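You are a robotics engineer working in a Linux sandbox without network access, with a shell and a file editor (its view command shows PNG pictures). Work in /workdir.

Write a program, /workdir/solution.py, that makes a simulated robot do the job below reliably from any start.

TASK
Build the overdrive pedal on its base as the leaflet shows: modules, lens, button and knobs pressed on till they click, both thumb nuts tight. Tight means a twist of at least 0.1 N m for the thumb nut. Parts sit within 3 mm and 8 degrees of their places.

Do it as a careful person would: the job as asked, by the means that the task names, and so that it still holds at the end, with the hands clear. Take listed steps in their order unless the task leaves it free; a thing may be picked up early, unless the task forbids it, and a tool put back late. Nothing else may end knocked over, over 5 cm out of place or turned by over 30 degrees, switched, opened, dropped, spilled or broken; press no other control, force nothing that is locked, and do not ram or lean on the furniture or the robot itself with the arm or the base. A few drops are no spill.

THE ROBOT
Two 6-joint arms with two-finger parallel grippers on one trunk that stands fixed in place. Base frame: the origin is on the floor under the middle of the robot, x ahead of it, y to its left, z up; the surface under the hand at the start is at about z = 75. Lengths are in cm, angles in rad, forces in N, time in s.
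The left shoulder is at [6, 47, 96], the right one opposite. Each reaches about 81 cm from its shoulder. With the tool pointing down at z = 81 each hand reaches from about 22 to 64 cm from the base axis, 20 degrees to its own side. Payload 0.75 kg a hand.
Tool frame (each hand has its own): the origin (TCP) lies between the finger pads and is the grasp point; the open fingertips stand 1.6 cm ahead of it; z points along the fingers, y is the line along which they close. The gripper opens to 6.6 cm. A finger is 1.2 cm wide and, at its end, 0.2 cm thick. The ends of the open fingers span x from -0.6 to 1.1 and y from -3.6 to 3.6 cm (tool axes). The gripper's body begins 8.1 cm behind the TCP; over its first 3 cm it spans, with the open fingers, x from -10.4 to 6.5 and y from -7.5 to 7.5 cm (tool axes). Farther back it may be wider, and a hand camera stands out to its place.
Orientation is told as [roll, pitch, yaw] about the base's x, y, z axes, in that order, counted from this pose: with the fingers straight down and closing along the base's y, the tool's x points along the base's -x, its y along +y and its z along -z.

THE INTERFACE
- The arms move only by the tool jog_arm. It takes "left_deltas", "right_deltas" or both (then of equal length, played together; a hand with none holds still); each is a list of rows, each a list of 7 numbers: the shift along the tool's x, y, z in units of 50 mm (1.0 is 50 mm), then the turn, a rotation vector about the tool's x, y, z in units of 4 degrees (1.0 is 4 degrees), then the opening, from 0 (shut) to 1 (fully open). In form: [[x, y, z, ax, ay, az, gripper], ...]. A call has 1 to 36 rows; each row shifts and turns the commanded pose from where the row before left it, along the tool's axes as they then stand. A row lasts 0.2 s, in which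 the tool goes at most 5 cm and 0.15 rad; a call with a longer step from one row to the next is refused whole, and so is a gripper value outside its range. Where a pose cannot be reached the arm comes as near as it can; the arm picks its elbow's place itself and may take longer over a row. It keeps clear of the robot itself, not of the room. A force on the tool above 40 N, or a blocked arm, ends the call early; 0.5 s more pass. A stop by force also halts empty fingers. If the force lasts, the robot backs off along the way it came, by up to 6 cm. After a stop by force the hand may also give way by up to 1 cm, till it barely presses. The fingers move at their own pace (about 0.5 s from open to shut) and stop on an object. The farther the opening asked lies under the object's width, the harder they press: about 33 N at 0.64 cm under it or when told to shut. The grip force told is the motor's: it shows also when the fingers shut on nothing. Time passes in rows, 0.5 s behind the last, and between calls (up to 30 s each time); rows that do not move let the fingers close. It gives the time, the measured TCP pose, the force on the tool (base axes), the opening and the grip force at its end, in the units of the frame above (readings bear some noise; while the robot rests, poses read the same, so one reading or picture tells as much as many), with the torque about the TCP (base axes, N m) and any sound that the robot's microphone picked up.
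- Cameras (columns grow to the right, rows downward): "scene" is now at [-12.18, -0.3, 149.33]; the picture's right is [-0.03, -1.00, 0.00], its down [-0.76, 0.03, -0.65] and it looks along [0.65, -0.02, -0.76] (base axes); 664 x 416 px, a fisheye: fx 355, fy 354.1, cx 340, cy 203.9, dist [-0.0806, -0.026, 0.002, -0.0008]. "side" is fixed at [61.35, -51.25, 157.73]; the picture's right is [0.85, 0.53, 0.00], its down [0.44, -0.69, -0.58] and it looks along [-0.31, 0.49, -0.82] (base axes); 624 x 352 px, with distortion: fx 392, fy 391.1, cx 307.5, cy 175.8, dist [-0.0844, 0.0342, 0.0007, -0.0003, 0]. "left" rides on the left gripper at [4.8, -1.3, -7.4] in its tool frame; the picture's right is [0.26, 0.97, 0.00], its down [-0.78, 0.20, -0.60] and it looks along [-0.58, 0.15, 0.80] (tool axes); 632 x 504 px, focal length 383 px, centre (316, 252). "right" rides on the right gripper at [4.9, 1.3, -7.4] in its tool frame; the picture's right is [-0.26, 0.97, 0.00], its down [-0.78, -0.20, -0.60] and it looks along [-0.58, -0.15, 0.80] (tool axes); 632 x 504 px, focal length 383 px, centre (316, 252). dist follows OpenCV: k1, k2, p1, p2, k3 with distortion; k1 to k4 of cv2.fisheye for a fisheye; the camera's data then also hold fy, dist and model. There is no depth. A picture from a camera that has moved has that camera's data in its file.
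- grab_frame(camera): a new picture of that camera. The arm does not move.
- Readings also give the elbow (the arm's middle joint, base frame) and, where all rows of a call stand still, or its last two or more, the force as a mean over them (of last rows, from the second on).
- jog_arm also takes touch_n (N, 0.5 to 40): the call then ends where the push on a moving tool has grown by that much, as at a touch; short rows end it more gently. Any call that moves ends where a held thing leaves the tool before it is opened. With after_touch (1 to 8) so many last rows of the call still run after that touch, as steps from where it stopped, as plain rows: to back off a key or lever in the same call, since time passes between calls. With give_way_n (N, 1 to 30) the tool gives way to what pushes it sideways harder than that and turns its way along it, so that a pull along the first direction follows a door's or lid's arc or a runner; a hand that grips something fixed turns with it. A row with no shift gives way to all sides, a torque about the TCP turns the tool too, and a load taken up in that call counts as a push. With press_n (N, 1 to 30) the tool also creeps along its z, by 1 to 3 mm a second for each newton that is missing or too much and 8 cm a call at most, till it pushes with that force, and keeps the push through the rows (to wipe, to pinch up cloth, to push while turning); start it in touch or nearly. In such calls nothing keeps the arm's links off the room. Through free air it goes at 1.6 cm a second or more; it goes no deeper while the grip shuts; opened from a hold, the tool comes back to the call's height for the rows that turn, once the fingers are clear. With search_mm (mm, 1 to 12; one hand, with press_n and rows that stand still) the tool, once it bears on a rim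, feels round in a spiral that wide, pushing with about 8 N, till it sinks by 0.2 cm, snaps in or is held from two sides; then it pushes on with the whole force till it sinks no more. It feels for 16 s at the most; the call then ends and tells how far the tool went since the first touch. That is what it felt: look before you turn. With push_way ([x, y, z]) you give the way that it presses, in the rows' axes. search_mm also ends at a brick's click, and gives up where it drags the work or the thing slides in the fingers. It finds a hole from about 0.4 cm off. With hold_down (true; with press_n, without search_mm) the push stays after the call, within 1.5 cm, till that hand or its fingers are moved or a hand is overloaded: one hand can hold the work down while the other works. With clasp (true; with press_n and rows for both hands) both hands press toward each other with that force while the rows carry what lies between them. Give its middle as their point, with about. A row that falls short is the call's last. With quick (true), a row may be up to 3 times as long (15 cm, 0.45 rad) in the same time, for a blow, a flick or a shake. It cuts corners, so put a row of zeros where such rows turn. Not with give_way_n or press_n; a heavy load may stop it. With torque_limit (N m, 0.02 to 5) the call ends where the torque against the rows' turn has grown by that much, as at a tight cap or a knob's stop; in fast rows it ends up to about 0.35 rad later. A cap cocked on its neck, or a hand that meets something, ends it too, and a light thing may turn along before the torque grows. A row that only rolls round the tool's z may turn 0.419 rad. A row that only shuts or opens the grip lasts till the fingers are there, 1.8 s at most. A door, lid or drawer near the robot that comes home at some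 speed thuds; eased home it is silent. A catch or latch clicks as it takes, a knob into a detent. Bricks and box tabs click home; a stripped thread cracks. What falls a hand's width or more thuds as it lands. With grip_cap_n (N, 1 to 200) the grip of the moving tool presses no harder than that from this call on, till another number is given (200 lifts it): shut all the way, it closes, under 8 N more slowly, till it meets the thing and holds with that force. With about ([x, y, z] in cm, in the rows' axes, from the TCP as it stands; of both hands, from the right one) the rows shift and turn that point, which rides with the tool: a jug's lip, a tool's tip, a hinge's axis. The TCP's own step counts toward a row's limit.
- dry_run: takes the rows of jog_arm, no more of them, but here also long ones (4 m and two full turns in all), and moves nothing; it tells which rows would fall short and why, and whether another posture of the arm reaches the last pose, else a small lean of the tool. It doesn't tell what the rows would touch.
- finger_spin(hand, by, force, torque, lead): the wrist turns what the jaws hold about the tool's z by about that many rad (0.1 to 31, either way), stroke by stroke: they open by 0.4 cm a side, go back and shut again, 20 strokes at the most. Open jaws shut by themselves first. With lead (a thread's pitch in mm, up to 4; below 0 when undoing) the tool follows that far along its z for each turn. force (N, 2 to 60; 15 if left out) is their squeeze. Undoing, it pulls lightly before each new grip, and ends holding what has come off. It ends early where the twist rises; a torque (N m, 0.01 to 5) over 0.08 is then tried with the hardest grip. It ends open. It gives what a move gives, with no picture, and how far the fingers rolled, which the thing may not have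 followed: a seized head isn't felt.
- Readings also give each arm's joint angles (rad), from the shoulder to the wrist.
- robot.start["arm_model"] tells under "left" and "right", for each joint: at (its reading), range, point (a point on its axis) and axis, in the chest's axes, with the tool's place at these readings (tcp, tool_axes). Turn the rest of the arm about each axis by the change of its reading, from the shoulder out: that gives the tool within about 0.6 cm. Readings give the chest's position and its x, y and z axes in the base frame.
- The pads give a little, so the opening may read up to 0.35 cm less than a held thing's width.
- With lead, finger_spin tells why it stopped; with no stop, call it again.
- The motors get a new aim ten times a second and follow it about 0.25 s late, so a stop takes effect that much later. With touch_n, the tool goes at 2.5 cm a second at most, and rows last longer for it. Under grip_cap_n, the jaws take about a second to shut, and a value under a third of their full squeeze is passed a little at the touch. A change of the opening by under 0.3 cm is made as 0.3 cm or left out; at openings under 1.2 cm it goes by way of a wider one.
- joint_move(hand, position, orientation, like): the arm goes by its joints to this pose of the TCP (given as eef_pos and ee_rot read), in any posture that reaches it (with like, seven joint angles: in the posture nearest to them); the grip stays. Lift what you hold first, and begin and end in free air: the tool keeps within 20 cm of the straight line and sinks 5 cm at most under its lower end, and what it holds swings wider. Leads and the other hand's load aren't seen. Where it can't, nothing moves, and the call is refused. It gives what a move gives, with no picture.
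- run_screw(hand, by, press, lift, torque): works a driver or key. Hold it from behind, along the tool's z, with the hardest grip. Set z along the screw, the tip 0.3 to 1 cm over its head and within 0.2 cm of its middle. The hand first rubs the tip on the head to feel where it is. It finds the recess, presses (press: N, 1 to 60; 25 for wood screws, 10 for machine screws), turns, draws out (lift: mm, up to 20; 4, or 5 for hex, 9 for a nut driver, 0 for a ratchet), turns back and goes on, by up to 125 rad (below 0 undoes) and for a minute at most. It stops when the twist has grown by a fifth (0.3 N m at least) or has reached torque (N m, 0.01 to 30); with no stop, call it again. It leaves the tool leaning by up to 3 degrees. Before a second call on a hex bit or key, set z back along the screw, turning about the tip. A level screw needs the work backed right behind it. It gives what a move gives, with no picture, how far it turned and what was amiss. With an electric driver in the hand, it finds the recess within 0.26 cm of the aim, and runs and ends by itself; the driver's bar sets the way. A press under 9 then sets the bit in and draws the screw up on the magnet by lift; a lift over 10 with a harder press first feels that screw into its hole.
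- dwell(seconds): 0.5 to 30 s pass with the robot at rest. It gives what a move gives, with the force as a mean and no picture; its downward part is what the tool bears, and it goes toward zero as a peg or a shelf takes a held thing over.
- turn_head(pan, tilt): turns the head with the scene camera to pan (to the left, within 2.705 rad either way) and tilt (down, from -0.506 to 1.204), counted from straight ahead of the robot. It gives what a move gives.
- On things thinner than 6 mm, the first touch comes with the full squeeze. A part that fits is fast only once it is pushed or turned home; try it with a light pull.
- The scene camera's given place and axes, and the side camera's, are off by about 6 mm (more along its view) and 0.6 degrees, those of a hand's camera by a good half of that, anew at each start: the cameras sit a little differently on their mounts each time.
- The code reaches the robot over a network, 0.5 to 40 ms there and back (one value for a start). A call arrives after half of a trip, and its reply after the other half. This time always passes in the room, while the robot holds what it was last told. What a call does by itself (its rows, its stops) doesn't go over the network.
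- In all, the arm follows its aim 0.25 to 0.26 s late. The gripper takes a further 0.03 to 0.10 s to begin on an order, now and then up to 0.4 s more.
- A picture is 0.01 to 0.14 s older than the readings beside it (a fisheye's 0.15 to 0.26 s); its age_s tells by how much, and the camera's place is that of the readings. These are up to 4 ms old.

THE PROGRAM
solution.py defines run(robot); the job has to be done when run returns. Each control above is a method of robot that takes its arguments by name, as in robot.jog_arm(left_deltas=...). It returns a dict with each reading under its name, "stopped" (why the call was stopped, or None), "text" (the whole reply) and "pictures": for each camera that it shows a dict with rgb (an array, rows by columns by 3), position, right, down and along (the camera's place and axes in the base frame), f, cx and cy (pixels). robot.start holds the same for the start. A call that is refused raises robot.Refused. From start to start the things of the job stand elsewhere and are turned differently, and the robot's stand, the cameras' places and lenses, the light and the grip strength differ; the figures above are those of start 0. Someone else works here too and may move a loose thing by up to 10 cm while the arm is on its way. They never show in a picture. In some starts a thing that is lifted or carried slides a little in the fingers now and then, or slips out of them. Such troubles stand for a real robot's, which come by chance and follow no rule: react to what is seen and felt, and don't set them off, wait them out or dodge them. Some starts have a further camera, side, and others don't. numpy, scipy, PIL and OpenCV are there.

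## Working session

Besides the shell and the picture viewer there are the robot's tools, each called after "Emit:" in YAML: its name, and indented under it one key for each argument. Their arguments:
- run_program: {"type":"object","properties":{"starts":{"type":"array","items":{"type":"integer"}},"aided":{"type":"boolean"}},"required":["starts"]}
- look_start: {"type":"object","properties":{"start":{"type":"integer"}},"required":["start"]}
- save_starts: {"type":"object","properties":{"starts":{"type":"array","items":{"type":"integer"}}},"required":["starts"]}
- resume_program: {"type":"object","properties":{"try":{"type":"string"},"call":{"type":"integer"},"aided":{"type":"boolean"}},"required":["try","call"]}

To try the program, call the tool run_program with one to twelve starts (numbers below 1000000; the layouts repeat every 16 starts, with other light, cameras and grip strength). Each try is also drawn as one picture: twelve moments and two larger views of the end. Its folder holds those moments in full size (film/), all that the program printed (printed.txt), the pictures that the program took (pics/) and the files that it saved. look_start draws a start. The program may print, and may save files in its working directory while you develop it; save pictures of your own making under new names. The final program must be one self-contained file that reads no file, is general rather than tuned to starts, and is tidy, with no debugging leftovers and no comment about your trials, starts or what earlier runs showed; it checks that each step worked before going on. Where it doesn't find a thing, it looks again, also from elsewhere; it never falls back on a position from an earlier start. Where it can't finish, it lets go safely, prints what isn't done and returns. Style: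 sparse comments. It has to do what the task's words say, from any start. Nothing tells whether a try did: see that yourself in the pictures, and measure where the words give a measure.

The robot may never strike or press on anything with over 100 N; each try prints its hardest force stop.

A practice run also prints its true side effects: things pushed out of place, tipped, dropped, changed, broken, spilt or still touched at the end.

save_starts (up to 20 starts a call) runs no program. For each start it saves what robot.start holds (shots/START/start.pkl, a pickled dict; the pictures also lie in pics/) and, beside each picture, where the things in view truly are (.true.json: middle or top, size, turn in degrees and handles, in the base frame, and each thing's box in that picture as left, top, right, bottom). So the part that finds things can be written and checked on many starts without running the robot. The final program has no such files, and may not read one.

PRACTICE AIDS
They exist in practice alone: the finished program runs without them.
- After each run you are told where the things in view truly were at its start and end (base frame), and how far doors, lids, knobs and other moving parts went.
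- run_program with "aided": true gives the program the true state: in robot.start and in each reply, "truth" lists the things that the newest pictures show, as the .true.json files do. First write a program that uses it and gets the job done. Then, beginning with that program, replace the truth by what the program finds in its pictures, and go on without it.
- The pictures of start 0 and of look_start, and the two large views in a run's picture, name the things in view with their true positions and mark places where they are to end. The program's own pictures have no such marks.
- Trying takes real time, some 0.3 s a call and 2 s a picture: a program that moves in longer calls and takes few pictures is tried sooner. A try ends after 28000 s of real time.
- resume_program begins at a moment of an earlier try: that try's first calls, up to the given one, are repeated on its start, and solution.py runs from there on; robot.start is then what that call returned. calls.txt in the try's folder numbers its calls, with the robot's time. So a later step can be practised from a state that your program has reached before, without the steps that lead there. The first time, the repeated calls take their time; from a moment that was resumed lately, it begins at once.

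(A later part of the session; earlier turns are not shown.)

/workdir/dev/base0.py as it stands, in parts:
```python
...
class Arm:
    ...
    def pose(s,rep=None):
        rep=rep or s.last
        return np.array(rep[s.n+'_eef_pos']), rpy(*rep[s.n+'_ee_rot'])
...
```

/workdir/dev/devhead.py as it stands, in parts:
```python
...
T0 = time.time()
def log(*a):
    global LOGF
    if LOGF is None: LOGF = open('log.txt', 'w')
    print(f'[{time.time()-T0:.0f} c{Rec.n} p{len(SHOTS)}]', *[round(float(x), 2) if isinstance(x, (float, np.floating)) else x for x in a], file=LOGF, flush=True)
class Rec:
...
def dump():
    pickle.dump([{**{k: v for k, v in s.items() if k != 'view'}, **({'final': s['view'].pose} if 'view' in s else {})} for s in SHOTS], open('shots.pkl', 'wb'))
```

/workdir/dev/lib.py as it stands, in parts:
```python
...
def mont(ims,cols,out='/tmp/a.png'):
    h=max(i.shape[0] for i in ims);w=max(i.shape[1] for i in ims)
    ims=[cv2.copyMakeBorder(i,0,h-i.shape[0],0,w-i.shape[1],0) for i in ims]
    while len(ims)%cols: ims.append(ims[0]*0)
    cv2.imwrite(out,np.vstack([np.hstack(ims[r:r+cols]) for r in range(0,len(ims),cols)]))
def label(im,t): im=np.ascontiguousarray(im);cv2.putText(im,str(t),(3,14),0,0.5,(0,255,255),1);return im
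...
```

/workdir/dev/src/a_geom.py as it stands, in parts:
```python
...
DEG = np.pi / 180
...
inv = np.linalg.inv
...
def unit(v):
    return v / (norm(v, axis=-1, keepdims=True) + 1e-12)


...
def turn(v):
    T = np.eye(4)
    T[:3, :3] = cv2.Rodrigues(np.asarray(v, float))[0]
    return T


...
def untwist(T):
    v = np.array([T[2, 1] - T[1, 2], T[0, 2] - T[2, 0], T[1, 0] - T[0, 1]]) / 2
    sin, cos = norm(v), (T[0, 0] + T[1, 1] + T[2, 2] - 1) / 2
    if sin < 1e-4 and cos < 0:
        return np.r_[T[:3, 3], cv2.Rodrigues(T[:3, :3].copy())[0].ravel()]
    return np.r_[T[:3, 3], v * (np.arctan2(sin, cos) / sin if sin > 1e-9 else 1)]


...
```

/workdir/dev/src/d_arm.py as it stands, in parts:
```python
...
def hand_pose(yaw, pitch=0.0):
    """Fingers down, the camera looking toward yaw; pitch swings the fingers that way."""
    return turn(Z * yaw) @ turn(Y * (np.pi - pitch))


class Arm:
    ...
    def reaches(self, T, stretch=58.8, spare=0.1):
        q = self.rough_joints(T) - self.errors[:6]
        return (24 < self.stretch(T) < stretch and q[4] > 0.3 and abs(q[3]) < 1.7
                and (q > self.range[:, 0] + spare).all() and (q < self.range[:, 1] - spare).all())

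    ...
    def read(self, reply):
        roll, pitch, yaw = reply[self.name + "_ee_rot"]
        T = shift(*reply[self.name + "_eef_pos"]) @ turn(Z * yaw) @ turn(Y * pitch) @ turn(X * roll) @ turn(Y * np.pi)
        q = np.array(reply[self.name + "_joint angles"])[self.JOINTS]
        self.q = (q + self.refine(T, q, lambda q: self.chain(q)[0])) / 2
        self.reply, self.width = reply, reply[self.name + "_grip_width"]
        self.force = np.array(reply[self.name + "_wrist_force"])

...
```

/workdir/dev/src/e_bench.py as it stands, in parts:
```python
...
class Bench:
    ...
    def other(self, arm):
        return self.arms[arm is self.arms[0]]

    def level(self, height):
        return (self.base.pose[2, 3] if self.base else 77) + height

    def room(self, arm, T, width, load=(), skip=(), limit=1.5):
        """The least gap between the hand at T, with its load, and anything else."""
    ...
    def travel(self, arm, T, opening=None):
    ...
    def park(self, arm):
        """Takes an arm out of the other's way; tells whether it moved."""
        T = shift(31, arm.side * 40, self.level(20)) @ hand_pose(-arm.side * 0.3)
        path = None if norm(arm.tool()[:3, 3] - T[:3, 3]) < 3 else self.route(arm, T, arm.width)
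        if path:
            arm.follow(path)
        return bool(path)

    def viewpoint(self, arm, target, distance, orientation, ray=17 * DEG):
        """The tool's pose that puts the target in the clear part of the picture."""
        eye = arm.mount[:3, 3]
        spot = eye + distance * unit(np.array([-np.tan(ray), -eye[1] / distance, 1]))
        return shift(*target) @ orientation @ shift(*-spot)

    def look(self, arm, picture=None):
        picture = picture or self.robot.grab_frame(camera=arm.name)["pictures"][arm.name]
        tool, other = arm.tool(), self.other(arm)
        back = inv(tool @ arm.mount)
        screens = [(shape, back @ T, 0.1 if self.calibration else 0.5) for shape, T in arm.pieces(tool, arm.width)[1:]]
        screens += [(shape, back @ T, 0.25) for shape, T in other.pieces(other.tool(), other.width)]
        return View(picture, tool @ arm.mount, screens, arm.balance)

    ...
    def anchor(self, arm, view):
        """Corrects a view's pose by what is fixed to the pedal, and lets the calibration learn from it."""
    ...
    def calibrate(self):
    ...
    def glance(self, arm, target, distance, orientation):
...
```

```bash
cd /workdir; cat dev/src/e_bench.py; cat dev/devhead.py dev/x_survey.py dev/mk.sh dev/lib.py
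```

```text
# ---------------------------------------------------------------- the bench: what stands where, and moving among it

class Thing:
    def __init__(self, kind, pose, shape=None):
        self.kind, self.pose, self.shape = kind, pose, (shape or SHAPES[kind]).pack()
        self.fitted = False

    @property
    def centre(self):
        return apply(self.pose, self.shape.middle)


def apart(a, A, b, B, limit):
    """The distance between two posed shapes, if under limit."""
    a.pack(), b.pack()
    if norm(apply(A, a.middle) - apply(B, b.middle)) > a.radius + b.radius + max(limit, 0):
        return limit
    T = inv(B) @ A
    return a.distance(apply(inv(T), b.points), b.distance(apply(T, a.points), limit))


class Bench:
    def __init__(self, robot):
        self.robot = robot
        self.arms = [Arm(robot, "left"), Arm(robot, "right")]
        self.base, self.calibration, self.things = None, None, []
        self.mat = None
        self.wall = np.inf

    def other(self, arm):
        return self.arms[arm is self.arms[0]]

    def level(self, height):
        return (self.base.pose[2, 3] if self.base else 77) + height

    def room(self, arm, T, width, load=(), skip=(), limit=1.5):
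        """The least gap between the hand at T, with its load, and anything else."""
        pieces = arm.pieces(T, width) + [(shape, T @ hold) for shape, hold in load]
        other = self.other(arm)
        things = [(t.shape, t.pose) for t in self.things + [self.mat] if t and t not in skip and t is not arm.held]
        for shape, pose in pieces:
            corners = apply(pose, np.vstack(shape.corners))
            limit = min(limit, corners[:, 2].min() - self.level(TABLE if self.mat else MAT), self.wall - corners[:, 0].max())
            for obstacle, place in things:
                limit = apart(shape, pose, obstacle, place, limit)
            if limit < -0.2:
                return limit
        there = other.tool()
        if norm(there[:3, 3] - T[:3, 3]) < 50:
            theirs, bones = other.pieces(there, other.width), other.bones(other.q)
            if other.held:
                theirs.append((other.held.shape, there @ other.hold))
            mine = arm.bones(arm.rough_joints(T))
            limit = min(limit, norm(mine[:, None] - bones, axis=2).min() - 11,
                        theirs[0][0].distance(apply(inv(there), mine), 9) - 7)
            for shape, pose in pieces:
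                limit = min(limit, shape.distance(apply(inv(pose), bones), 9) - 7,
                            *(apart(shape, pose, b, B, 4) - 2 for b, B in theirs))
        return limit

    def raised(self, arm, T, height):
        """The pose lifted to a height, and drawn in toward the shoulder as far as the reach asks."""
        T = shift(0, 0, max(0, height - T[2, 3])) @ T
        inward = unit((arm.shoulder - T[:3, 3]) * (1, 1, 0))
        for _ in range(20):
            if arm.stretch(T) > 59.2:
                T = shift(*inward * 0.5) @ T
        return T

    def route(self, arm, T, width):
        """Joint angles that lead to T with room all the way, or None."""
        load = [(arm.held.shape, arm.hold)] if arm.held else []
        here, goal = arm.tool(), arm.joints(T)
        ends = [(P[:3, 3], self.room(arm, P, width, load) - 0.1) for P in (here, T)]

        def free(path):
            for a, b in zip([arm.q] + path, path):
                n = int(norm((b - a) * (55, 50, 35, 20, 20, 12)) / 1.5) + 1
                for t in np.random.default_rng(0).permutation(n):
                    P = arm.tool(a + (b - a) * (t + 0.5) / n)
                    need = min(1.0, *(room + 0.12 * norm(P[:3, 3] - p) for p, room in ends))
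                    if self.room(arm, P, width, load, limit=1.0) < need:
                        return False
            return True

        if free([goal]):
            return [goal]
        low = max(min(here[2, 3], T[2, 3]), self.level(3))
        for back, rise in itertools.product((0, 7, 14), (1.5, 4, 7, 10, 14, 19)):
            first, last = (self.raised(arm, P, low + rise) for P in (here, T))
            way = [first] + [shift(-back, arm.side * back / 2, 0) @ P for P in (first, last) if back] + [last]
            path = [arm.joints(P) for P in way] + [goal]
            if free(path):
                return path
        return None

    def travel(self, arm, T, opening=None):
        opening = arm.opening if opening is None else opening
        width = arm.width if arm.held else max(opening, arm.width)
        path = self.route(arm, T, width)
        if path is None and self.park(self.other(arm)):
            path = self.route(arm, T, width)
        if path is None:
            raise Trouble(f"no free way for the {arm.name} arm")
        arm.opening = opening
        if arm.follow(path, 2.5 if arm.held else 3.5):
            raise Trouble(f"the {arm.name} arm was stopped on its way")

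    def park(self, arm):
        """Takes an arm out of the other's way; tells whether it moved."""
        T = shift(31, arm.side * 40, self.level(20)) @ hand_pose(-arm.side * 0.3)
        path = None if norm(arm.tool()[:3, 3] - T[:3, 3]) < 3 else self.route(arm, T, arm.width)
        if path:
            arm.follow(path)
        return bool(path)

    def viewpoint(self, arm, target, distance, orientation, ray=17 * DEG):
        """The tool's pose that puts the target in the clear part of the picture."""
        eye = arm.mount[:3, 3]
        spot = eye + distance * unit(np.array([-np.tan(ray), -eye[1] / distance, 1]))
        return shift(*target) @ orientation @ shift(*-spot)

    def look(self, arm, picture=None):
        picture = picture or self.robot.grab_frame(camera=arm.name)["pictures"][arm.name]
        tool, other = arm.tool(), self.other(arm)
        back = inv(tool @ arm.mount)
        screens = [(shape, back @ T, 0.1 if self.calibration else 0.5) for shape, T in arm.pieces(tool, arm.width)[1:]]
        screens += [(shape, back @ T, 0.25) for shape, T in other.pieces(other.tool(), other.width)]
        return View(picture, tool @ arm.mount, screens, arm.balance)

    # -- calibration

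    def find_base(self):
        """Looks over the bench till one of the hands sees the base plate."""
        spots = [(x, y, yaw) for yaw in (0, 0.7) for x, y in ((33, 8), (33, 22), (42, 10), (26, 5))]
        for (x, y, yaw), arm in itertools.product(spots, self.arms):
            self.park(self.other(arm))
            self.travel(arm, shift(x, arm.side * y, self.level(24)) @ hand_pose(-arm.side * yaw), 6.6)
            view = self.look(arm)
            tint = mat_tint(view.rgb)
            view.balance = view.balance if tint is None else tint
            guesses = []
            for centre, area in view.blobs("blue", 40):
                p = view.on_plane(centre, self.level(-0.7))
                if 0.3 < area / (2 * view.f / norm(p - view.pose[:3, 3])) ** 2 < 2:
                    guesses += [view.scan(BASE, shift(*p) @ turn(Z * a) @ shift(-SWITCH, 0, 0), 8)
                                for a in np.arange(0, 360, 5) * DEG]
            if guesses:
                T = max(guesses, key=lambda guess: guess[0])[1]
                fit = Fit([(view, BASE)], lambda d: [inv(view.pose) @ nudge(T, d)], [1.5] * 3 + [0.06] * 3, (10, 6, 4, 3))
                if fit.support[0] > 0.6 and fit.seen[0] > 100:
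                    self.base = Thing("base", T, BASE)
                    self.things.append(self.base)
                    self.wall = T[0, 3] + 13
                    return arm
        raise Trouble("the base plate was not found")

    def fit_mount(self, arm, shots):
        """Finds where the camera sits on the gripper, from the fingers' edges in (view, opening) pairs."""
        bare = [(View({"rgb": v.rgb, "f": v.f, "cx": v.centre[0] + 0.5, "cy": v.centre[1] + 0.5}, None, [], arm.balance), w)
                for v, w in shots]
        terms = [(view, FINGERS[s]) for view, _ in bare for s in (1, -1)]
        sigma = np.array([0.25, 0.25, 0.35, 0.007, 0.007, 0.007])

        def place(x):
            back = inv(arm.mount @ twist(x))
            return [back @ shift(0, s * w / 2, 0) for _, w in bare for s in (1, -1)]

        traces = [Trace(view, shape, T) for (view, shape), T in zip(terms, place(np.zeros(6)))]
        shades = [np.log(trace.view.map("smooth").mean(2) + 10) for trace in traces]

        def contrast(x, d):
            total = 0
            for trace, shade, T in zip(traces, shades, place(x)):
                uv, n = trace.view.pixel(apply(T, trace.points[trace.rim])), trace.normal[trace.rim] * d
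                total += np.minimum(np.diff(sample(shade, np.stack([uv - n, uv + n])), axis=0), 0.6).sum()
            return total

        x = np.zeros(6)
        for d in (14, 8, 4, 2):
            best = contrast(x, d)
            for _, step in itertools.product(range(4), np.vstack([np.eye(6)[:3], -np.eye(6)[:3]]) * d * 0.012):
                while (score := contrast(x + step, d)) > best:
                    x, best = x + step, score
        fit = Fit(terms, place, sigma, (5, 3, 3), x)
        if np.mean(fit.support) < 0.5:
            raise Trouble(f"the {arm.name} fingers were not made out")
        arm.mount = arm.mount @ twist(fit.x)
        return fit

    def anchor(self, arm, view):
        """Corrects a view's pose by what is fixed to the pedal, and lets the calibration learn from it."""
        fixed = [t for t in self.things if t is self.base or t.fitted]
        doubt = np.linalg.cholesky(self.calibration.doubt(arm) * 2)
        pedal = inv(view.pose) @ self.base.pose
        blur = norm(doubt[:3], axis=1).max() * view.f / norm(pedal[:3, 3])
        start = np.zeros(6)
        if blur > 6:
            turns = np.linspace(-2, 2, 9) * norm(doubt[5])
            found = max((view.scan(BASE, self.base.pose @ turn(Z * a), int(min(3 * blur, 110))) for a in turns),
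                        key=lambda guess: guess[0])[1]
            start = np.linalg.solve(doubt, untwist(inv(self.base.pose) @ found))
        inner = [inv(self.base.pose) @ t.pose for t in fixed]
        fit = Fit([(view, t.shape) for t in fixed], lambda x: [pedal @ twist(doubt @ x) @ T for T in inner],
                  np.ones(6), (10, 6, 4, 3) if blur > 6 else (8, 4, 3), start)
        self.last = fit
        if sum(fit.seen) < 40 or np.average(fit.support, weights=fit.seen) < 0.5:
            return False
        seen = pedal @ twist(doubt @ fit.x)
        self.calibration.add(arm, seen, inv(doubt).T @ fit.info @ inv(doubt))
        pose = self.calibration.pedal()
        for thing, T in zip(fixed, inner):
            thing.pose = pose @ T
        view.pose = pose @ inv(seen)
        return True

    def calibrate(self):
        first = self.find_base()
        self.calibration = Calibration(self.arms, self.base.pose)
        for arm in (first, self.other(first)):
            self.park(self.other(arm))
            shots = []
            for opening in (2.4, 4.2, 6.6):
                self.travel(arm, shift(31 + opening / 2, arm.side * 20, self.level(17)) @ hand_pose(0, -0.2), opening)
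                arm.grip(opening)
                shots.append((self.look(arm), arm.width))
            tints_seen = [t for t in (mat_tint(view.rgb) for view, _ in shots) if t is not None]
            arm.balance = np.median(tints_seen, axis=0) if tints_seen else arm.balance
            self.last = self.fit_mount(arm, shots)
            log('mount', arm.name, self.last.x, np.round(self.last.support, 2), arm.balance)
            good = 0
            for yaw, pitch, distance, along in ((0, 10, 31, 0), (45, 20, 24, 0), (90, 5, 22, 2), (130, 0, 26, 0), (60, 40, 17, -3),
                                                (20, 30, 19, 3), (0, 0, 16, 5), (-45, 0, 24, 2), (-90, 0, 20, 3), (75, 15, 15, 5),
                                                (30, -15, 27, 0)):
                target = self.base.pose[:3, 3] + Y * arm.side * along
                good += self.glance(arm, target, distance, hand_pose(-arm.side * yaw * DEG, pitch * DEG))
            if good < 6:
                raise Trouble(f"the {arm.name} camera could not be calibrated")

    def glance(self, arm, target, distance, orientation):
        outward = unit((target - arm.shoulder) * (1, 1, 0))
        for tilt, more in itertools.product(np.arange(0, 50, 5) * DEG, (0, 3)):
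            T = self.viewpoint(arm, target, distance + more, turn(np.cross(outward, Z) * tilt) @ orientation, 25 * DEG)
            if arm.reaches(T, 57.5) and self.room(arm, T, 6.6, limit=3) >= 2:
                self.travel(arm, T, 6.6)
                view = self.look(arm)
                before = view.pose
                ok = self.anchor(arm, view)
                log('glance', arm.name, ok, round(tilt / DEG), np.round(self.last.support, 2), np.round(self.last.seen), untwist(inv(inv(before) @ self.base.pose) @ inv(view.pose) @ self.base.pose) * np.repeat((10, 1 / DEG), 3))
                return ok
        return False


# ==== DEV
import pickle, time, traceback, os
np.set_printoptions(precision=2, suppress=True, linewidth=200)
LOGF = None
SHOTS = []
T0 = time.time()
def log(*a):
    global LOGF
    if LOGF is None: LOGF = open('log.txt', 'w')
    print(f'[{time.time()-T0:.0f} c{Rec.n} p{len(SHOTS)}]', *[round(float(x), 2) if isinstance(x, (float, np.floating)) else x for x in a], file=LOGF, flush=True)
class Rec:
    n = 0; truth = None
    def __init__(s, r): s.r = r; s.start = r.start; s.Refused = r.Refused; Rec.truth = r.start.get('truth')
    def __getattr__(s, k):
        if k.startswith('__') or k == 'r': raise AttributeError(k)
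        def f(**kw):
            o = getattr(s.r, k)(**kw); Rec.n += 1
            if o.get('truth'): Rec.truth = o['truth']
            extra = [l for l in o['text'].split('\n') if not l.startswith(('clock', 'left_', 'right_', 'chest', 'head pan', 'truth'))]
            if k != 'grab_frame' and (o.get('stopped') or any(l.strip() for l in extra)): log('  <', k, {a: b for a, b in kw.items() if 'deltas' not in a}, o.get('stopped'), ' / '.join(extra)[:400])
            return o
        return f
_look = Bench.look
def look(self, arm, picture=None):
    v = _look(self, arm, picture)
    SHOTS.append(dict(arm=arm.name, q=arm.q, slack=arm.slack, width=arm.width, pose=v.pose, view=v, png=cv2.imencode('.png', v.rgb)[1], truth=Rec.truth, call=Rec.n, balance=v.balance, mount=arm.mount,
        other=(self.other(arm).tool(), self.other(arm).width), things=[(t.kind, t.pose) for t in self.things], held=[(a.name, a.held.kind, a.hold) for a in self.arms if a.held]))
    for s in SHOTS[:-40]:
        if 'view' in s: s['final'] = s.pop('view').pose
    return v
Bench.look = look
def dump():
    pickle.dump([{**{k: v for k, v in s.items() if k != 'view'}, **({'final': s['view'].pose} if 'view' in s else {})} for s in SHOTS], open('shots.pkl', 'wb'))
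def run(robot):
    b = Bench(Rec(robot))
    try:
        b.calibrate()
        for a in b.arms: log(a.name, a.errors[:18] / DEG, a.errors[18:])
        log(untwist(b.base.pose))
        for arm in b.arms:
            b.park(b.other(arm))
            bx = b.base.pose[0, 3]
            for x, y, yaw, pitch in [(25, 4, 0, 0), (25, 20, 0, 0), (26, 36, 0, 0), (bx - 7, 36, 0, 0), (bx - 7, 24, 0, 0), (bx - 7, 12, 0, 10), (bx - 2, 16, 0, 15), (bx - 2, 28, 0, 15), (bx - 2, 40, 0, 15), (bx - 8, 25, 0, 50)]:
                b.travel(arm, shift(x, y * arm.side + (b.base.pose[1, 3] if y in (12, 16, 28) else 0), b.level(18)) @ hand_pose(0, pitch * DEG), 6.6)
                b.look(arm)
    except Exception: log(traceback.format_exc()); print(traceback.format_exc()[-300:])
    dump(); pickle.dump(dict(start={k: v for k, v in robot.start.items() if k != 'pictures'}, x=b.calibration.x, base=b.base.pose, mounts=[a.mount for a in b.arms], errors=[a.errors for a in b.arms]), open('cal.pkl', 'wb'))
    print(time.time() - T0, os.getcwd(), os.path.exists('/workdir/NOTES.md'), os.cpu_count())
#!/bin/bash
cd /workdir; cat dev/src/*.py dev/devhead.py "$@" > solution.py; python -m py_compile solution.py && wc -l solution.py
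import os
os.environ["OMP_NUM_THREADS"]=os.environ["OPENBLAS_NUM_THREADS"]="1"
import glob,pickle,os
_d=os.path.dirname(__file__)
for _f in sorted(glob.glob(_d+'/src/*.py')): exec(compile(open(_f).read(),_f,'exec'))
np.set_printoptions(precision=3,suppress=True,linewidth=220)
def rpy_(r): return turn(Z*r[2])@turn(Y*r[1])@turn(X*r[0])@np.diag([-1.,1,-1,1])
def toolpose(r,h): return shift(*r[h+'_eef_pos'])@rpy_(r[h+'_ee_rot'])
def campose(p): return axes_pose(p['position'],[p['right'],p['down'],p['along']])
def draw(view,items,s=2,box=None,rot=True):
    "items: (shape,T cam frame)"
    im=cv2.resize(view.rgb[...,::-1],None,fx=s,fy=s,interpolation=cv2.INTER_CUBIC)
    for sh,T in items:
        t=Trace(view,sh,T,[(a,b,0) for a,b in items if b is not T]).search(3)
        if not len(t.uv): continue
        tr=t.pull(T,1.5)[2]
        for u,w in zip((t.uv+.5)*s-.5,tr): cv2.circle(im,tuple(int(v*16) for v in u),10 if s<3 else 16,(0,255,0) if w>0.35 else (255,0,255),-1,cv2.LINE_AA,4)
    if box is not None:
        b=[int(v*s) for v in box];pad=cv2.copyMakeBorder(im,1000,1000,1000,1000,0);im=pad[b[1]+1000:b[1]+1000+int((box[3]-box[1])*s),b[0]+1000:b[0]+1000+int((box[2]-box[0])*s)]
    return cv2.rotate(im,cv2.ROTATE_180) if rot else im
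def mont(ims,cols,out='/tmp/a.png'):
    h=max(i.shape[0] for i in ims);w=max(i.shape[1] for i in ims)
    ims=[cv2.copyMakeBorder(i,0,h-i.shape[0],0,w-i.shape[1],0) for i in ims]
    while len(ims)%cols: ims.append(ims[0]*0)
    cv2.imwrite(out,np.vstack([np.hstack(ims[r:r+cols]) for r in range(0,len(ims),cols)]))
def label(im,t): im=np.ascontiguousarray(im);cv2.putText(im,str(t),(3,14),0,0.5,(0,255,255),1);return im
def mkview(pic,r,h):
    M=inv(campose(pic))@toolpose(r,h);w=r[h+'_grip_width']
    return View(pic,campose(pic),[(F[s],M@shift(0,s*w/2,0),.35) for s in(1,-1) for F in(FINGERS,KNUCKLES)],(lambda t:np.array([-.1,-.16]) if t is None else t)(mat_tint(pic['rgb'])))
def fill(view,shape,T,lab,val=None):
    for c,p in sorted(zip(shape.corners,shape.paints),key=lambda a:-norm(apply(T,a[0].mean(0)))-100*(np.ptp(a[0][:,0])>15)):
        q=apply(T,c);q=q[q[:,2]>1]
        if len(q)>2: cv2.fillConvexPoly(lab,cv2.convexHull(np.clip(view.pixel(q),-3000,3000).astype(np.int32)),p if val is None else val)
def truthpose(t):
    n=t['name'].split()[-1];n={'spacer':t['name']}.get(n,n);T=shift(*t['centre'])@turn(Z*t['yaw']*DEG)@turn(Y*t['tilt']*DEG)
    if n in('board','cover'): T[2,3]=t['foot_top_z'][0]
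    return n,T
def log(*a): print(*[round(float(x),2) if isinstance(x,(float,np.floating)) else x for x in a])
class Fake:
    "kinematic stand-in for offline checks"
    class Refused(Exception): pass
    def __init__(s,start): s.start=start
```

Emit:
run_program:
  starts: [0]
  aided: true

```text
start 0: the program ran to its end; ended at 22 s after 17 calls; force stops 0; side effects: none; picture: runs/010_start0/film.png
truly, at the start (base frame, cm): block battery middle [35.0, -25.1, 76.7], turned -85.0 degrees; long spacer middle [34.1, 17.0, 76.8], turned 104.0 degrees; long spacer middle [40.4, 36.5, 76.8], turned 125.0 degrees; pedal circuit board middle [52.0, 5.0, 78.8], turned -90.0 degrees; short spacer middle [37.0, 15.4, 76.7], turned -59.0 degrees; short spacer middle [46.1, 34.3, 76.7], turned -54.0 degrees; pedal cover middle [51.8, 30.5, 78.2], turned -90.0 degrees; tone module middle [53.4, -18.2, 76.5], turned 93.0 degrees; tone module middle [53.8, -21.0, 76.6], turned -96.0 degrees; tone module middle [44.3, -25.2, 76.5], turned 1.0 degrees; thumb nut middle [44.2, -15.0, 76.5], turned -47.0 degrees; thumb nut middle [53.7, -14.7, 76.5], turned 18.0 degrees; lamp lens middle [42.5, -19.2, 76.4], turned -23.0 degrees; foot button middle [44.3, -31.6, 76.5], turned 173.0 degrees; pedal knob middle [49.5, -10.4, 76.8], turned 159.0 degrees; pedal knob middle [48.5, -15.8, 76.8], turned 88.0 degrees
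truly, at the end (base frame, cm): block battery middle [35.0, -25.1, 76.7], turned -85.0 degrees; long spacer middle [34.1, 17.0, 76.8], turned 104.0 degrees; long spacer middle [40.4, 36.5, 76.8], turned 125.0 degrees; pedal circuit board middle [52.0, 5.0, 78.8], turned -90.0 degrees; short spacer middle [37.0, 15.4, 76.7], turned -59.0 degrees; short spacer middle [46.1, 34.3, 76.7], turned -54.0 degrees; pedal cover middle [51.8, 30.5, 78.2], turned -90.0 degrees; tone module middle [53.4, -18.2, 76.5], turned 93.0 degrees; tone module middle [53.8, -21.0, 76.6], turned -96.0 degrees; tone module middle [44.3, -25.2, 76.5], turned 1.0 degrees; thumb nut middle [44.2, -15.0, 76.5], turned -47.0 degrees; thumb nut middle [53.7, -14.7, 76.5], turned 18.0 degrees; lamp lens middle [42.5, -19.2, 76.4], turned -23.0 degrees; foot button middle [44.3, -31.6, 76.5], turned 173.0 degrees; pedal knob middle [49.5, -10.4, 76.8], turned 159.0 degrees; pedal knob middle [48.5, -15.8, 76.8], turned 88.0 degrees
solution.py:784: RuntimeWarning: divide by zero encountered in power
  error = inv(info / 6 + np.diag([5, 5, 5, 0.3, 0.3, 0.3]) ** -2.0)
Traceback (most recent call last):
  File "solution.py", line 1093, in run
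    b.calibrate()
    ~~~~~~~~~~~^^
  File "solution.py", line 1041, in calibrate
    raise Trouble(f"the {arm.name} camera could not be calibrated")
<run_path>.Trouble: the right camera could not be calibrated

23.09050703048706 /workdir/runs/010_start0 True 2
```

```bash
cd /workdir; cat runs/010_start0/log.txt | cut -c1-300; sed -i 's/np.diag(\[5, 5, 5, 0.3, 0.3, 0.3\]) \*\* -2.0/np.diag(np.repeat((5, 0.3), 3) ** -2.0)/' dev/src/d_arm.py; dev/mk.sh dev/x_survey.py; cat runs/010_start0/calls.txt | cut -c1-200 | head -20
```

```text
[2 c1 p0]   < jog_arm {} None right joints allow a turn about the tool's z of: [2.967, -2.967]
[2 c2 p0]   < jog_arm {} None left joints allow a turn about the tool's z of: [4.014, -2.094]
[8 c4 p1]   < jog_arm {} None left joints allow a turn about the tool's z of: [2.967, -2.967]
[11 c5 p1]   < jog_arm {} None right joints allow a turn about the tool's z of: [2.094, -4.014]
[15 c7 p2]   < jog_arm {} None right joints allow a turn about the tool's z of: [2.269, -3.665]
[16 c8 p2]   < jog_arm {} None right joints allow a turn about the tool's z of: [2.269, -3.665]
[17 c10 p3]   < jog_arm {} None right joints allow a turn about the tool's z of: [2.269, -3.665]
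[18 c11 p3]   < jog_arm {} None right joints allow a turn about the tool's z of: [2.269, -3.665]
[19 c13 p4]   < jog_arm {} None right joints allow a turn about the tool's z of: [2.269, -3.665]
[20 c14 p4]   < jog_arm {} None right joints allow a turn about the tool's z of: [2.269, -3.665]
[20 c15 p5] mount right [ 0.21 -0.09  0.5  -0.    0.    0.  ] [0.72 0.83 0.83 0.88 0.9  0.9 ] [-0.08 -0.18]
[22 c16 p5]   < jog_arm {} None right joints allow a turn about the tool's z of: [1.745, -4.189]
[23 c17 p6] glance right True 5 [0.77] [270.] [nan nan nan nan nan nan]
[23 c17 p6] Traceback (most recent call last):
  File "solution.py", line 1093, in run
    b.calibrate()
    ~~~~~~~~~~~^^
  File "solution.py", line 1041, in calibrate
    raise Trouble(f"the {arm.name} camera could not be calibrated")
<run_path>.Trouble: the right camera could not be calibrated

1104 solution.py
1 2.4 s jog_arm
2 3.1 s jog_arm
3 3.1 s grab_frame
4 8.1 s jog_arm
5 11.2 s jog_arm
6 11.2 s grab_frame
7 15.1 s jog_arm
8 15.8 s jog_arm
9 15.8 s grab_frame
10 16.6 s jog_arm
11 17.3 s jog_arm
12 17.3 s grab_frame
13 18.5 s jog_arm
14 19.2 s jog_arm
15 19.2 s grab_frame
16 21.9 s jog_arm
17 21.9 s grab_frame
```

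Emit:
run_program:
  starts: [0]
  aided: true

```text
start 0: the program ran to its end; ended at 144 s after 107 calls; force stops 0; side effects: none; picture: runs/011_start0/film.png
truly, at the start (base frame, cm): block battery middle [35.0, -25.1, 76.7], turned -85.0 degrees; long spacer middle [34.1, 17.0, 76.8], turned 104.0 degrees; long spacer middle [40.4, 36.5, 76.8], turned 125.0 degrees; pedal circuit board middle [52.0, 5.0, 78.8], turned -90.0 degrees; short spacer middle [37.0, 15.4, 76.7], turned -59.0 degrees; short spacer middle [46.1, 34.3, 76.7], turned -54.0 degrees; pedal cover middle [51.8, 30.5, 78.2], turned -90.0 degrees; tone module middle [53.4, -18.2, 76.5], turned 93.0 degrees; tone module middle [53.8, -21.0, 76.6], turned -96.0 degrees; tone module middle [44.3, -25.2, 76.5], turned 1.0 degrees; thumb nut middle [44.2, -15.0, 76.5], turned -47.0 degrees; thumb nut middle [53.7, -14.7, 76.5], turned 18.0 degrees; lamp lens middle [42.5, -19.2, 76.4], turned -23.0 degrees; foot button middle [44.3, -31.6, 76.5], turned 173.0 degrees; pedal knob middle [49.5, -10.4, 76.8], turned 159.0 degrees; pedal knob middle [48.5, -15.8, 76.8], turned 88.0 degrees
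truly, at the end (base frame, cm): block battery middle [35.0, -25.1, 76.7], turned -85.0 degrees; long spacer middle [34.1, 17.0, 76.8], turned 104.0 degrees; long spacer middle [40.4, 36.5, 76.8], turned 125.0 degrees; pedal circuit board middle [52.0, 5.0, 78.8], turned -90.0 degrees; short spacer middle [37.0, 15.4, 76.7], turned -59.0 degrees; short spacer middle [46.1, 34.3, 76.7], turned -54.0 degrees; pedal cover middle [51.8, 30.5, 78.2], turned -90.0 degrees; tone module middle [53.4, -18.2, 76.5], turned 93.0 degrees; tone module middle [53.8, -21.0, 76.6], turned -96.0 degrees; tone module middle [44.3, -25.2, 76.5], turned 1.0 degrees; thumb nut middle [44.2, -15.0, 76.5], turned -47.0 degrees; thumb nut middle [53.7, -14.7, 76.5], turned 18.0 degrees; lamp lens middle [42.5, -19.2, 76.4], turned -23.0 degrees; foot button middle [44.3, -31.6, 76.5], turned 173.0 degrees; pedal knob middle [49.5, -10.4, 76.8], turned 159.0 degrees; pedal knob middle [48.5, -15.8, 76.8], turned 88.0 degrees
128.9693522453308 /workdir/runs/011_start0 True 2
```

```bash
cd /workdir; sed -i "s/if not l.startswith(('clock', 'left_', 'right_', 'chest', 'head pan', 'truth'))\]/if not l.startswith(('clock', 'left_', 'right_', 'chest', 'head pan', 'truth')) and 'joints allow' not in l]/" dev/devhead.py; grep -v "joints allow" runs/011_start0/log.txt | cut -c1-300
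```

```text
[19 c15 p5] mount right [ 0.21 -0.09  0.5  -0.    0.    0.  ] [0.73 0.83 0.85 0.88 0.89 0.9 ] [-0.08 -0.18]
[22 c17 p6] glance right True 5 [0.75] [271.] [ -5.39  -6.59 -11.44  -1.35   0.95  -0.71]
[25 c19 p7] glance right True 0 [0.79] [440.] [ 1.65 -2.93 -1.98  0.77 -0.22  2.54]
[28 c21 p8] glance right True 0 [0.81] [360.] [ 3.15  6.35 -4.98  0.51 -0.62 -1.75]
[31 c23 p9] glance right True 15 [0.83] [364.] [ 0.01  0.15 -0.55 -0.15 -0.08 -0.08]
[35 c25 p10] glance right True 0 [0.76] [325.] [-1.55  2.52  2.88  0.73  0.24 -0.11]
[37 c27 p11] glance right True 5 [0.76] [351.] [-0.31 -0.7   0.65  0.08  0.06 -0.1 ]
[40 c29 p12] glance right True 15 [0.82] [314.] [-0.15 -0.61 -0.74 -0.05 -0.07  0.22]
[42 c31 p13] glance right True 15 [0.84] [332.] [ 0.28 -0.41 -0.83  0.1  -0.4   0.13]
[48 c33 p14] glance right True 0 [0.77] [494.] [ 0.31  0.47 -0.09 -0.04 -0.07 -0.14]
[50 c35 p15] glance right True 20 [0.8] [331.] [-0.15 -0.36  0.05 -0.05  0.1   0.01]
[59 c45 p18] mount left [ 0.34 -0.12 -0.04 -0.   -0.   -0.  ] [0.88 0.85 0.89 0.86 0.92 0.92] [-0.09 -0.19]
[62 c47 p19] glance left True 0 [0.8] [287.] [ -9.   -16.74 -18.01  -4.05  -1.56   6.4 ]
[64 c49 p20] glance left True 0 [0.82] [431.] [-3.57  1.18 -0.05  0.13 -0.33  0.22]
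[67 c51 p21] glance left True 0 [0.82] [344.] [ 0.09  1.66 -2.53 -0.02  0.03 -0.08]
[69 c53 p22] glance left True 5 [0.81] [352.] [-0.6   0.92  0.34  0.08  0.01  0.11]
[74 c55 p23] glance left True 0 [0.77] [256.] [ 1.59  1.32  1.59  0.3  -0.02 -0.18]
[77 c57 p24] glance left True 0 [0.74] [334.] [ 0.75 -0.29  0.51 -0.07 -0.26 -0.03]
[79 c59 p25] glance left True 0 [0.79] [321.] [ 0.2   0.24  0.26 -0.09 -0.13  0.06]
[81 c61 p26] glance left True 0 [0.82] [284.] [ 0.12  0.09 -0.51  0.2   0.18 -0.11]
[89 c64 p27] glance left True 0 [0.8] [473.] [-0.31 -0.12  0.23 -0.07  0.13  0.12]
[91 c66 p28] glance left True 10 [0.8] [312.] [-0.23 -0.03 -0.49  0.04  0.04 -0.03]
[91 c66 p28] left [ 1.61  0.   -0.73 -3.56  0.98 -3.99  0.    0.01 -0.66 -0.23 -0.12  0.   -0.04 -0.04 -0.03 -0.07 -0.06 -0.16] [-0.02  0.02 -0.05  0.   -0.   -0.   -0.2  -0.02  0.03 -0.   -0.    0.  ]
[91 c66 p28] right [ 0.    0.29 -1.12 -0.13  2.87 -0.84  0.    0.05 -0.59 -0.01 -0.22 -0.02 -0.03 -0.04 -0.03 -0.05 -0.04 -0.15] [ 0.02 -0.02 -0.   -0.   -0.    0.   -0.18 -0.    0.02  0.   -0.   -0.  ]
[91 c66 p28] [42.08  5.   76.5   0.    0.   -1.58]
```

```bash
cd /workdir; cat > dev/shots.py <<'E'
import sys;sys.path.insert(0,'/workdir/dev')
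from lib import *
def load(run):
    S=pickle.load(open(glob.glob(f'/workdir/runs/{run}*/shots.pkl')[0],'rb'))
    return S
def rgb(s): return cv2.imdecode(s['png'],1)
if __name__=='__main__':
    S=load(sys.argv[1]);cols=int(sys.argv[2]);sc=float(sys.argv[3])
    idx=[]
    for a in sys.argv[4:]:
        idx+=list(range(int(a.split(':')[0]),min(len(S),int(a.split(':')[1])))) if ':' in a else [int(a)]
    mont([label(cv2.resize(cv2.rotate(rgb(S[i])[...,::-1],cv2.ROTATE_180),None,fx=sc,fy=sc,interpolation=cv2.INTER_AREA if sc<1 else cv2.INTER_CUBIC),i) for i in idx],cols)
E
python dev/shots.py 011 5 0.6 28:48
```

```text
(no output)
```

View /tmp/a.png

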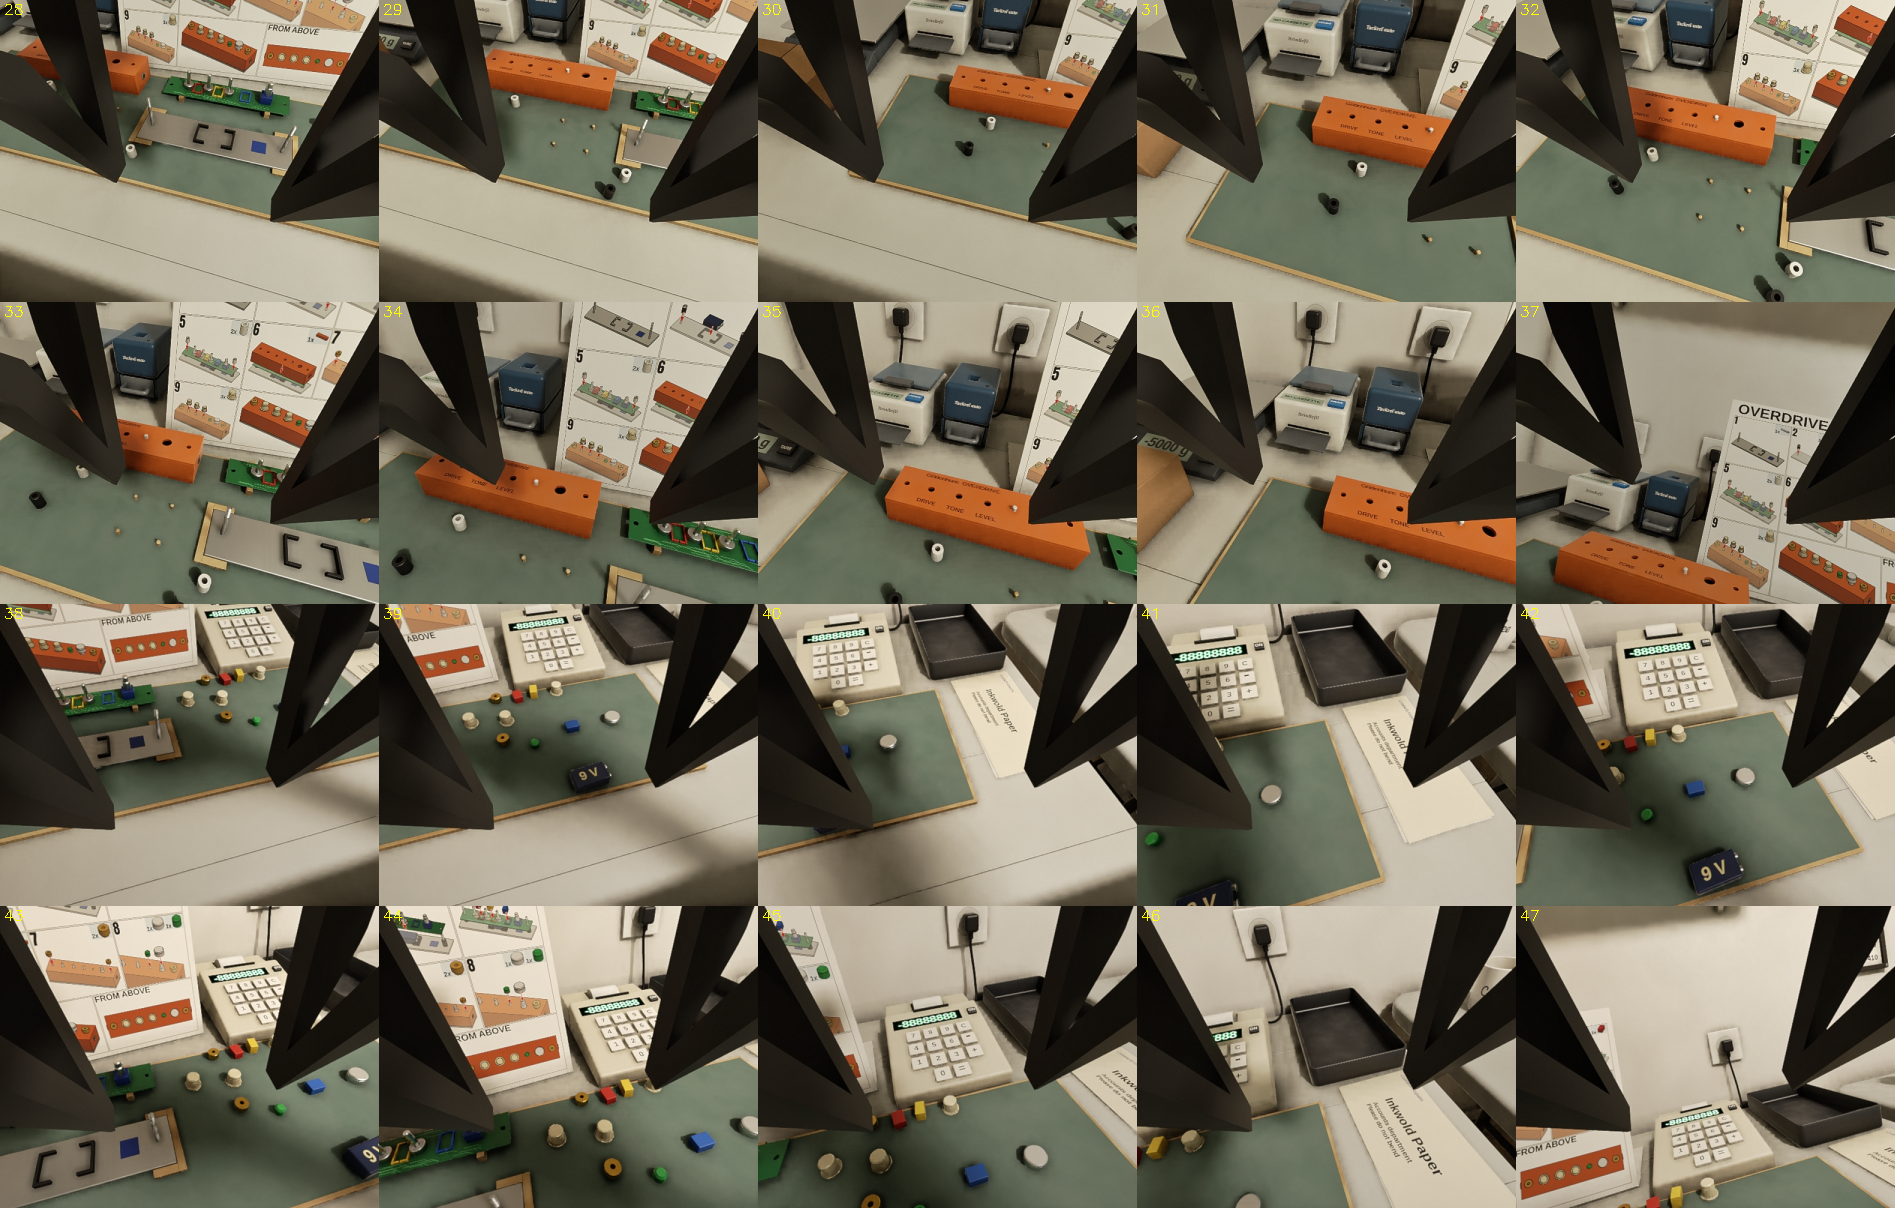

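```bash
cd /workdir; python - <<'E'
import re
p='dev/src/e_bench.py';s=open(p).read()
a=s.index("    def glance(")
s=s[:a]+'''    def glance(self, arm, target, distance, orientation, ray=25 * DEG):
        """A view of the target from about this way, or None."""
        outward = unit((target - arm.shoulder) * (1, 1, 0))
        for tilt, more in itertools.product(np.arange(0, 50, 5) * DEG, (0, 3)):
            T = self.viewpoint(arm, target, distance + more, turn(np.cross(outward, Z) * tilt) @ orientation, ray)
            if arm.reaches(T, 57.5) and self.room(arm, T, 6.6, limit=3) >= 2:
                self.travel(arm, T, 6.6)
                view = self.look(arm)
                before = view.pose
                view.anchored = self.anchor(arm, view)
                log('glance', arm.name, view.anchored, round(tilt / DEG), np.round(self.last.support, 2), np.round(self.last.seen), untwist(inv(inv(before) @ self.base.pose) @ inv(view.pose) @ self.base.pose) * np.repeat((10, 1 / DEG), 3))
                return view
        return None
'''
s=s.replace("""                good += self.glance(arm, target, distance, hand_pose(-arm.side * yaw * DEG, pitch * DEG))
""","""                view = self.glance(arm, target, distance, hand_pose(-arm.side * yaw * DEG, pitch * DEG))
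                good += bool(view and view.anchored)
""")
s=s.replace("if sum(fit.seen) < 40 or np.average","if sum(fit.seen) < 60 or np.average")
open(p,'w').write(s)
E
cat > dev/x_survey.py <<'E'
def run(robot):
    b = Bench(Rec(robot))
    try:
        b.calibrate()
        for arm in b.arms[::-1]:
            b.park(b.other(arm))
            bx, by = b.base.pose[:2, 3]
            for x, y, yaw, pitch in [(bx-12, 3, 30, -15), (bx-8, 14, 0, -15), (bx-8, 25, 10, -15), (bx-8, 37, 0, -15), (bx+5, 38, 0, -15), (bx+5, 30, 40, -15), (bx+5, 22, 0, -15), (bx+6, 12, 50, -10), (bx+3, 25, 90, -10)]:
                b.glance(arm, np.array([x, y * arm.side + by * (y < 35) * (y > 5), b.level(0)]), 26, hand_pose(-arm.side * yaw * DEG, pitch * DEG))
        for a in b.arms: log(a.name, a.errors[:18] / DEG, a.errors[18:])
        log(untwist(b.base.pose))
    except Exception: log(traceback.format_exc()); print(traceback.format_exc()[-300:])
    dump(); pickle.dump(dict(start={k: v for k, v in robot.start.items() if k != 'pictures'}, x=b.calibration.x, base=b.base.pose, mounts=[a.mount for a in b.arms], errors=[a.errors for a in b.arms]), open('cal.pkl', 'wb'))
    print(round(time.time() - T0))
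E
dev/mk.sh dev/x_survey.py
```

```text
1105 solution.py
```

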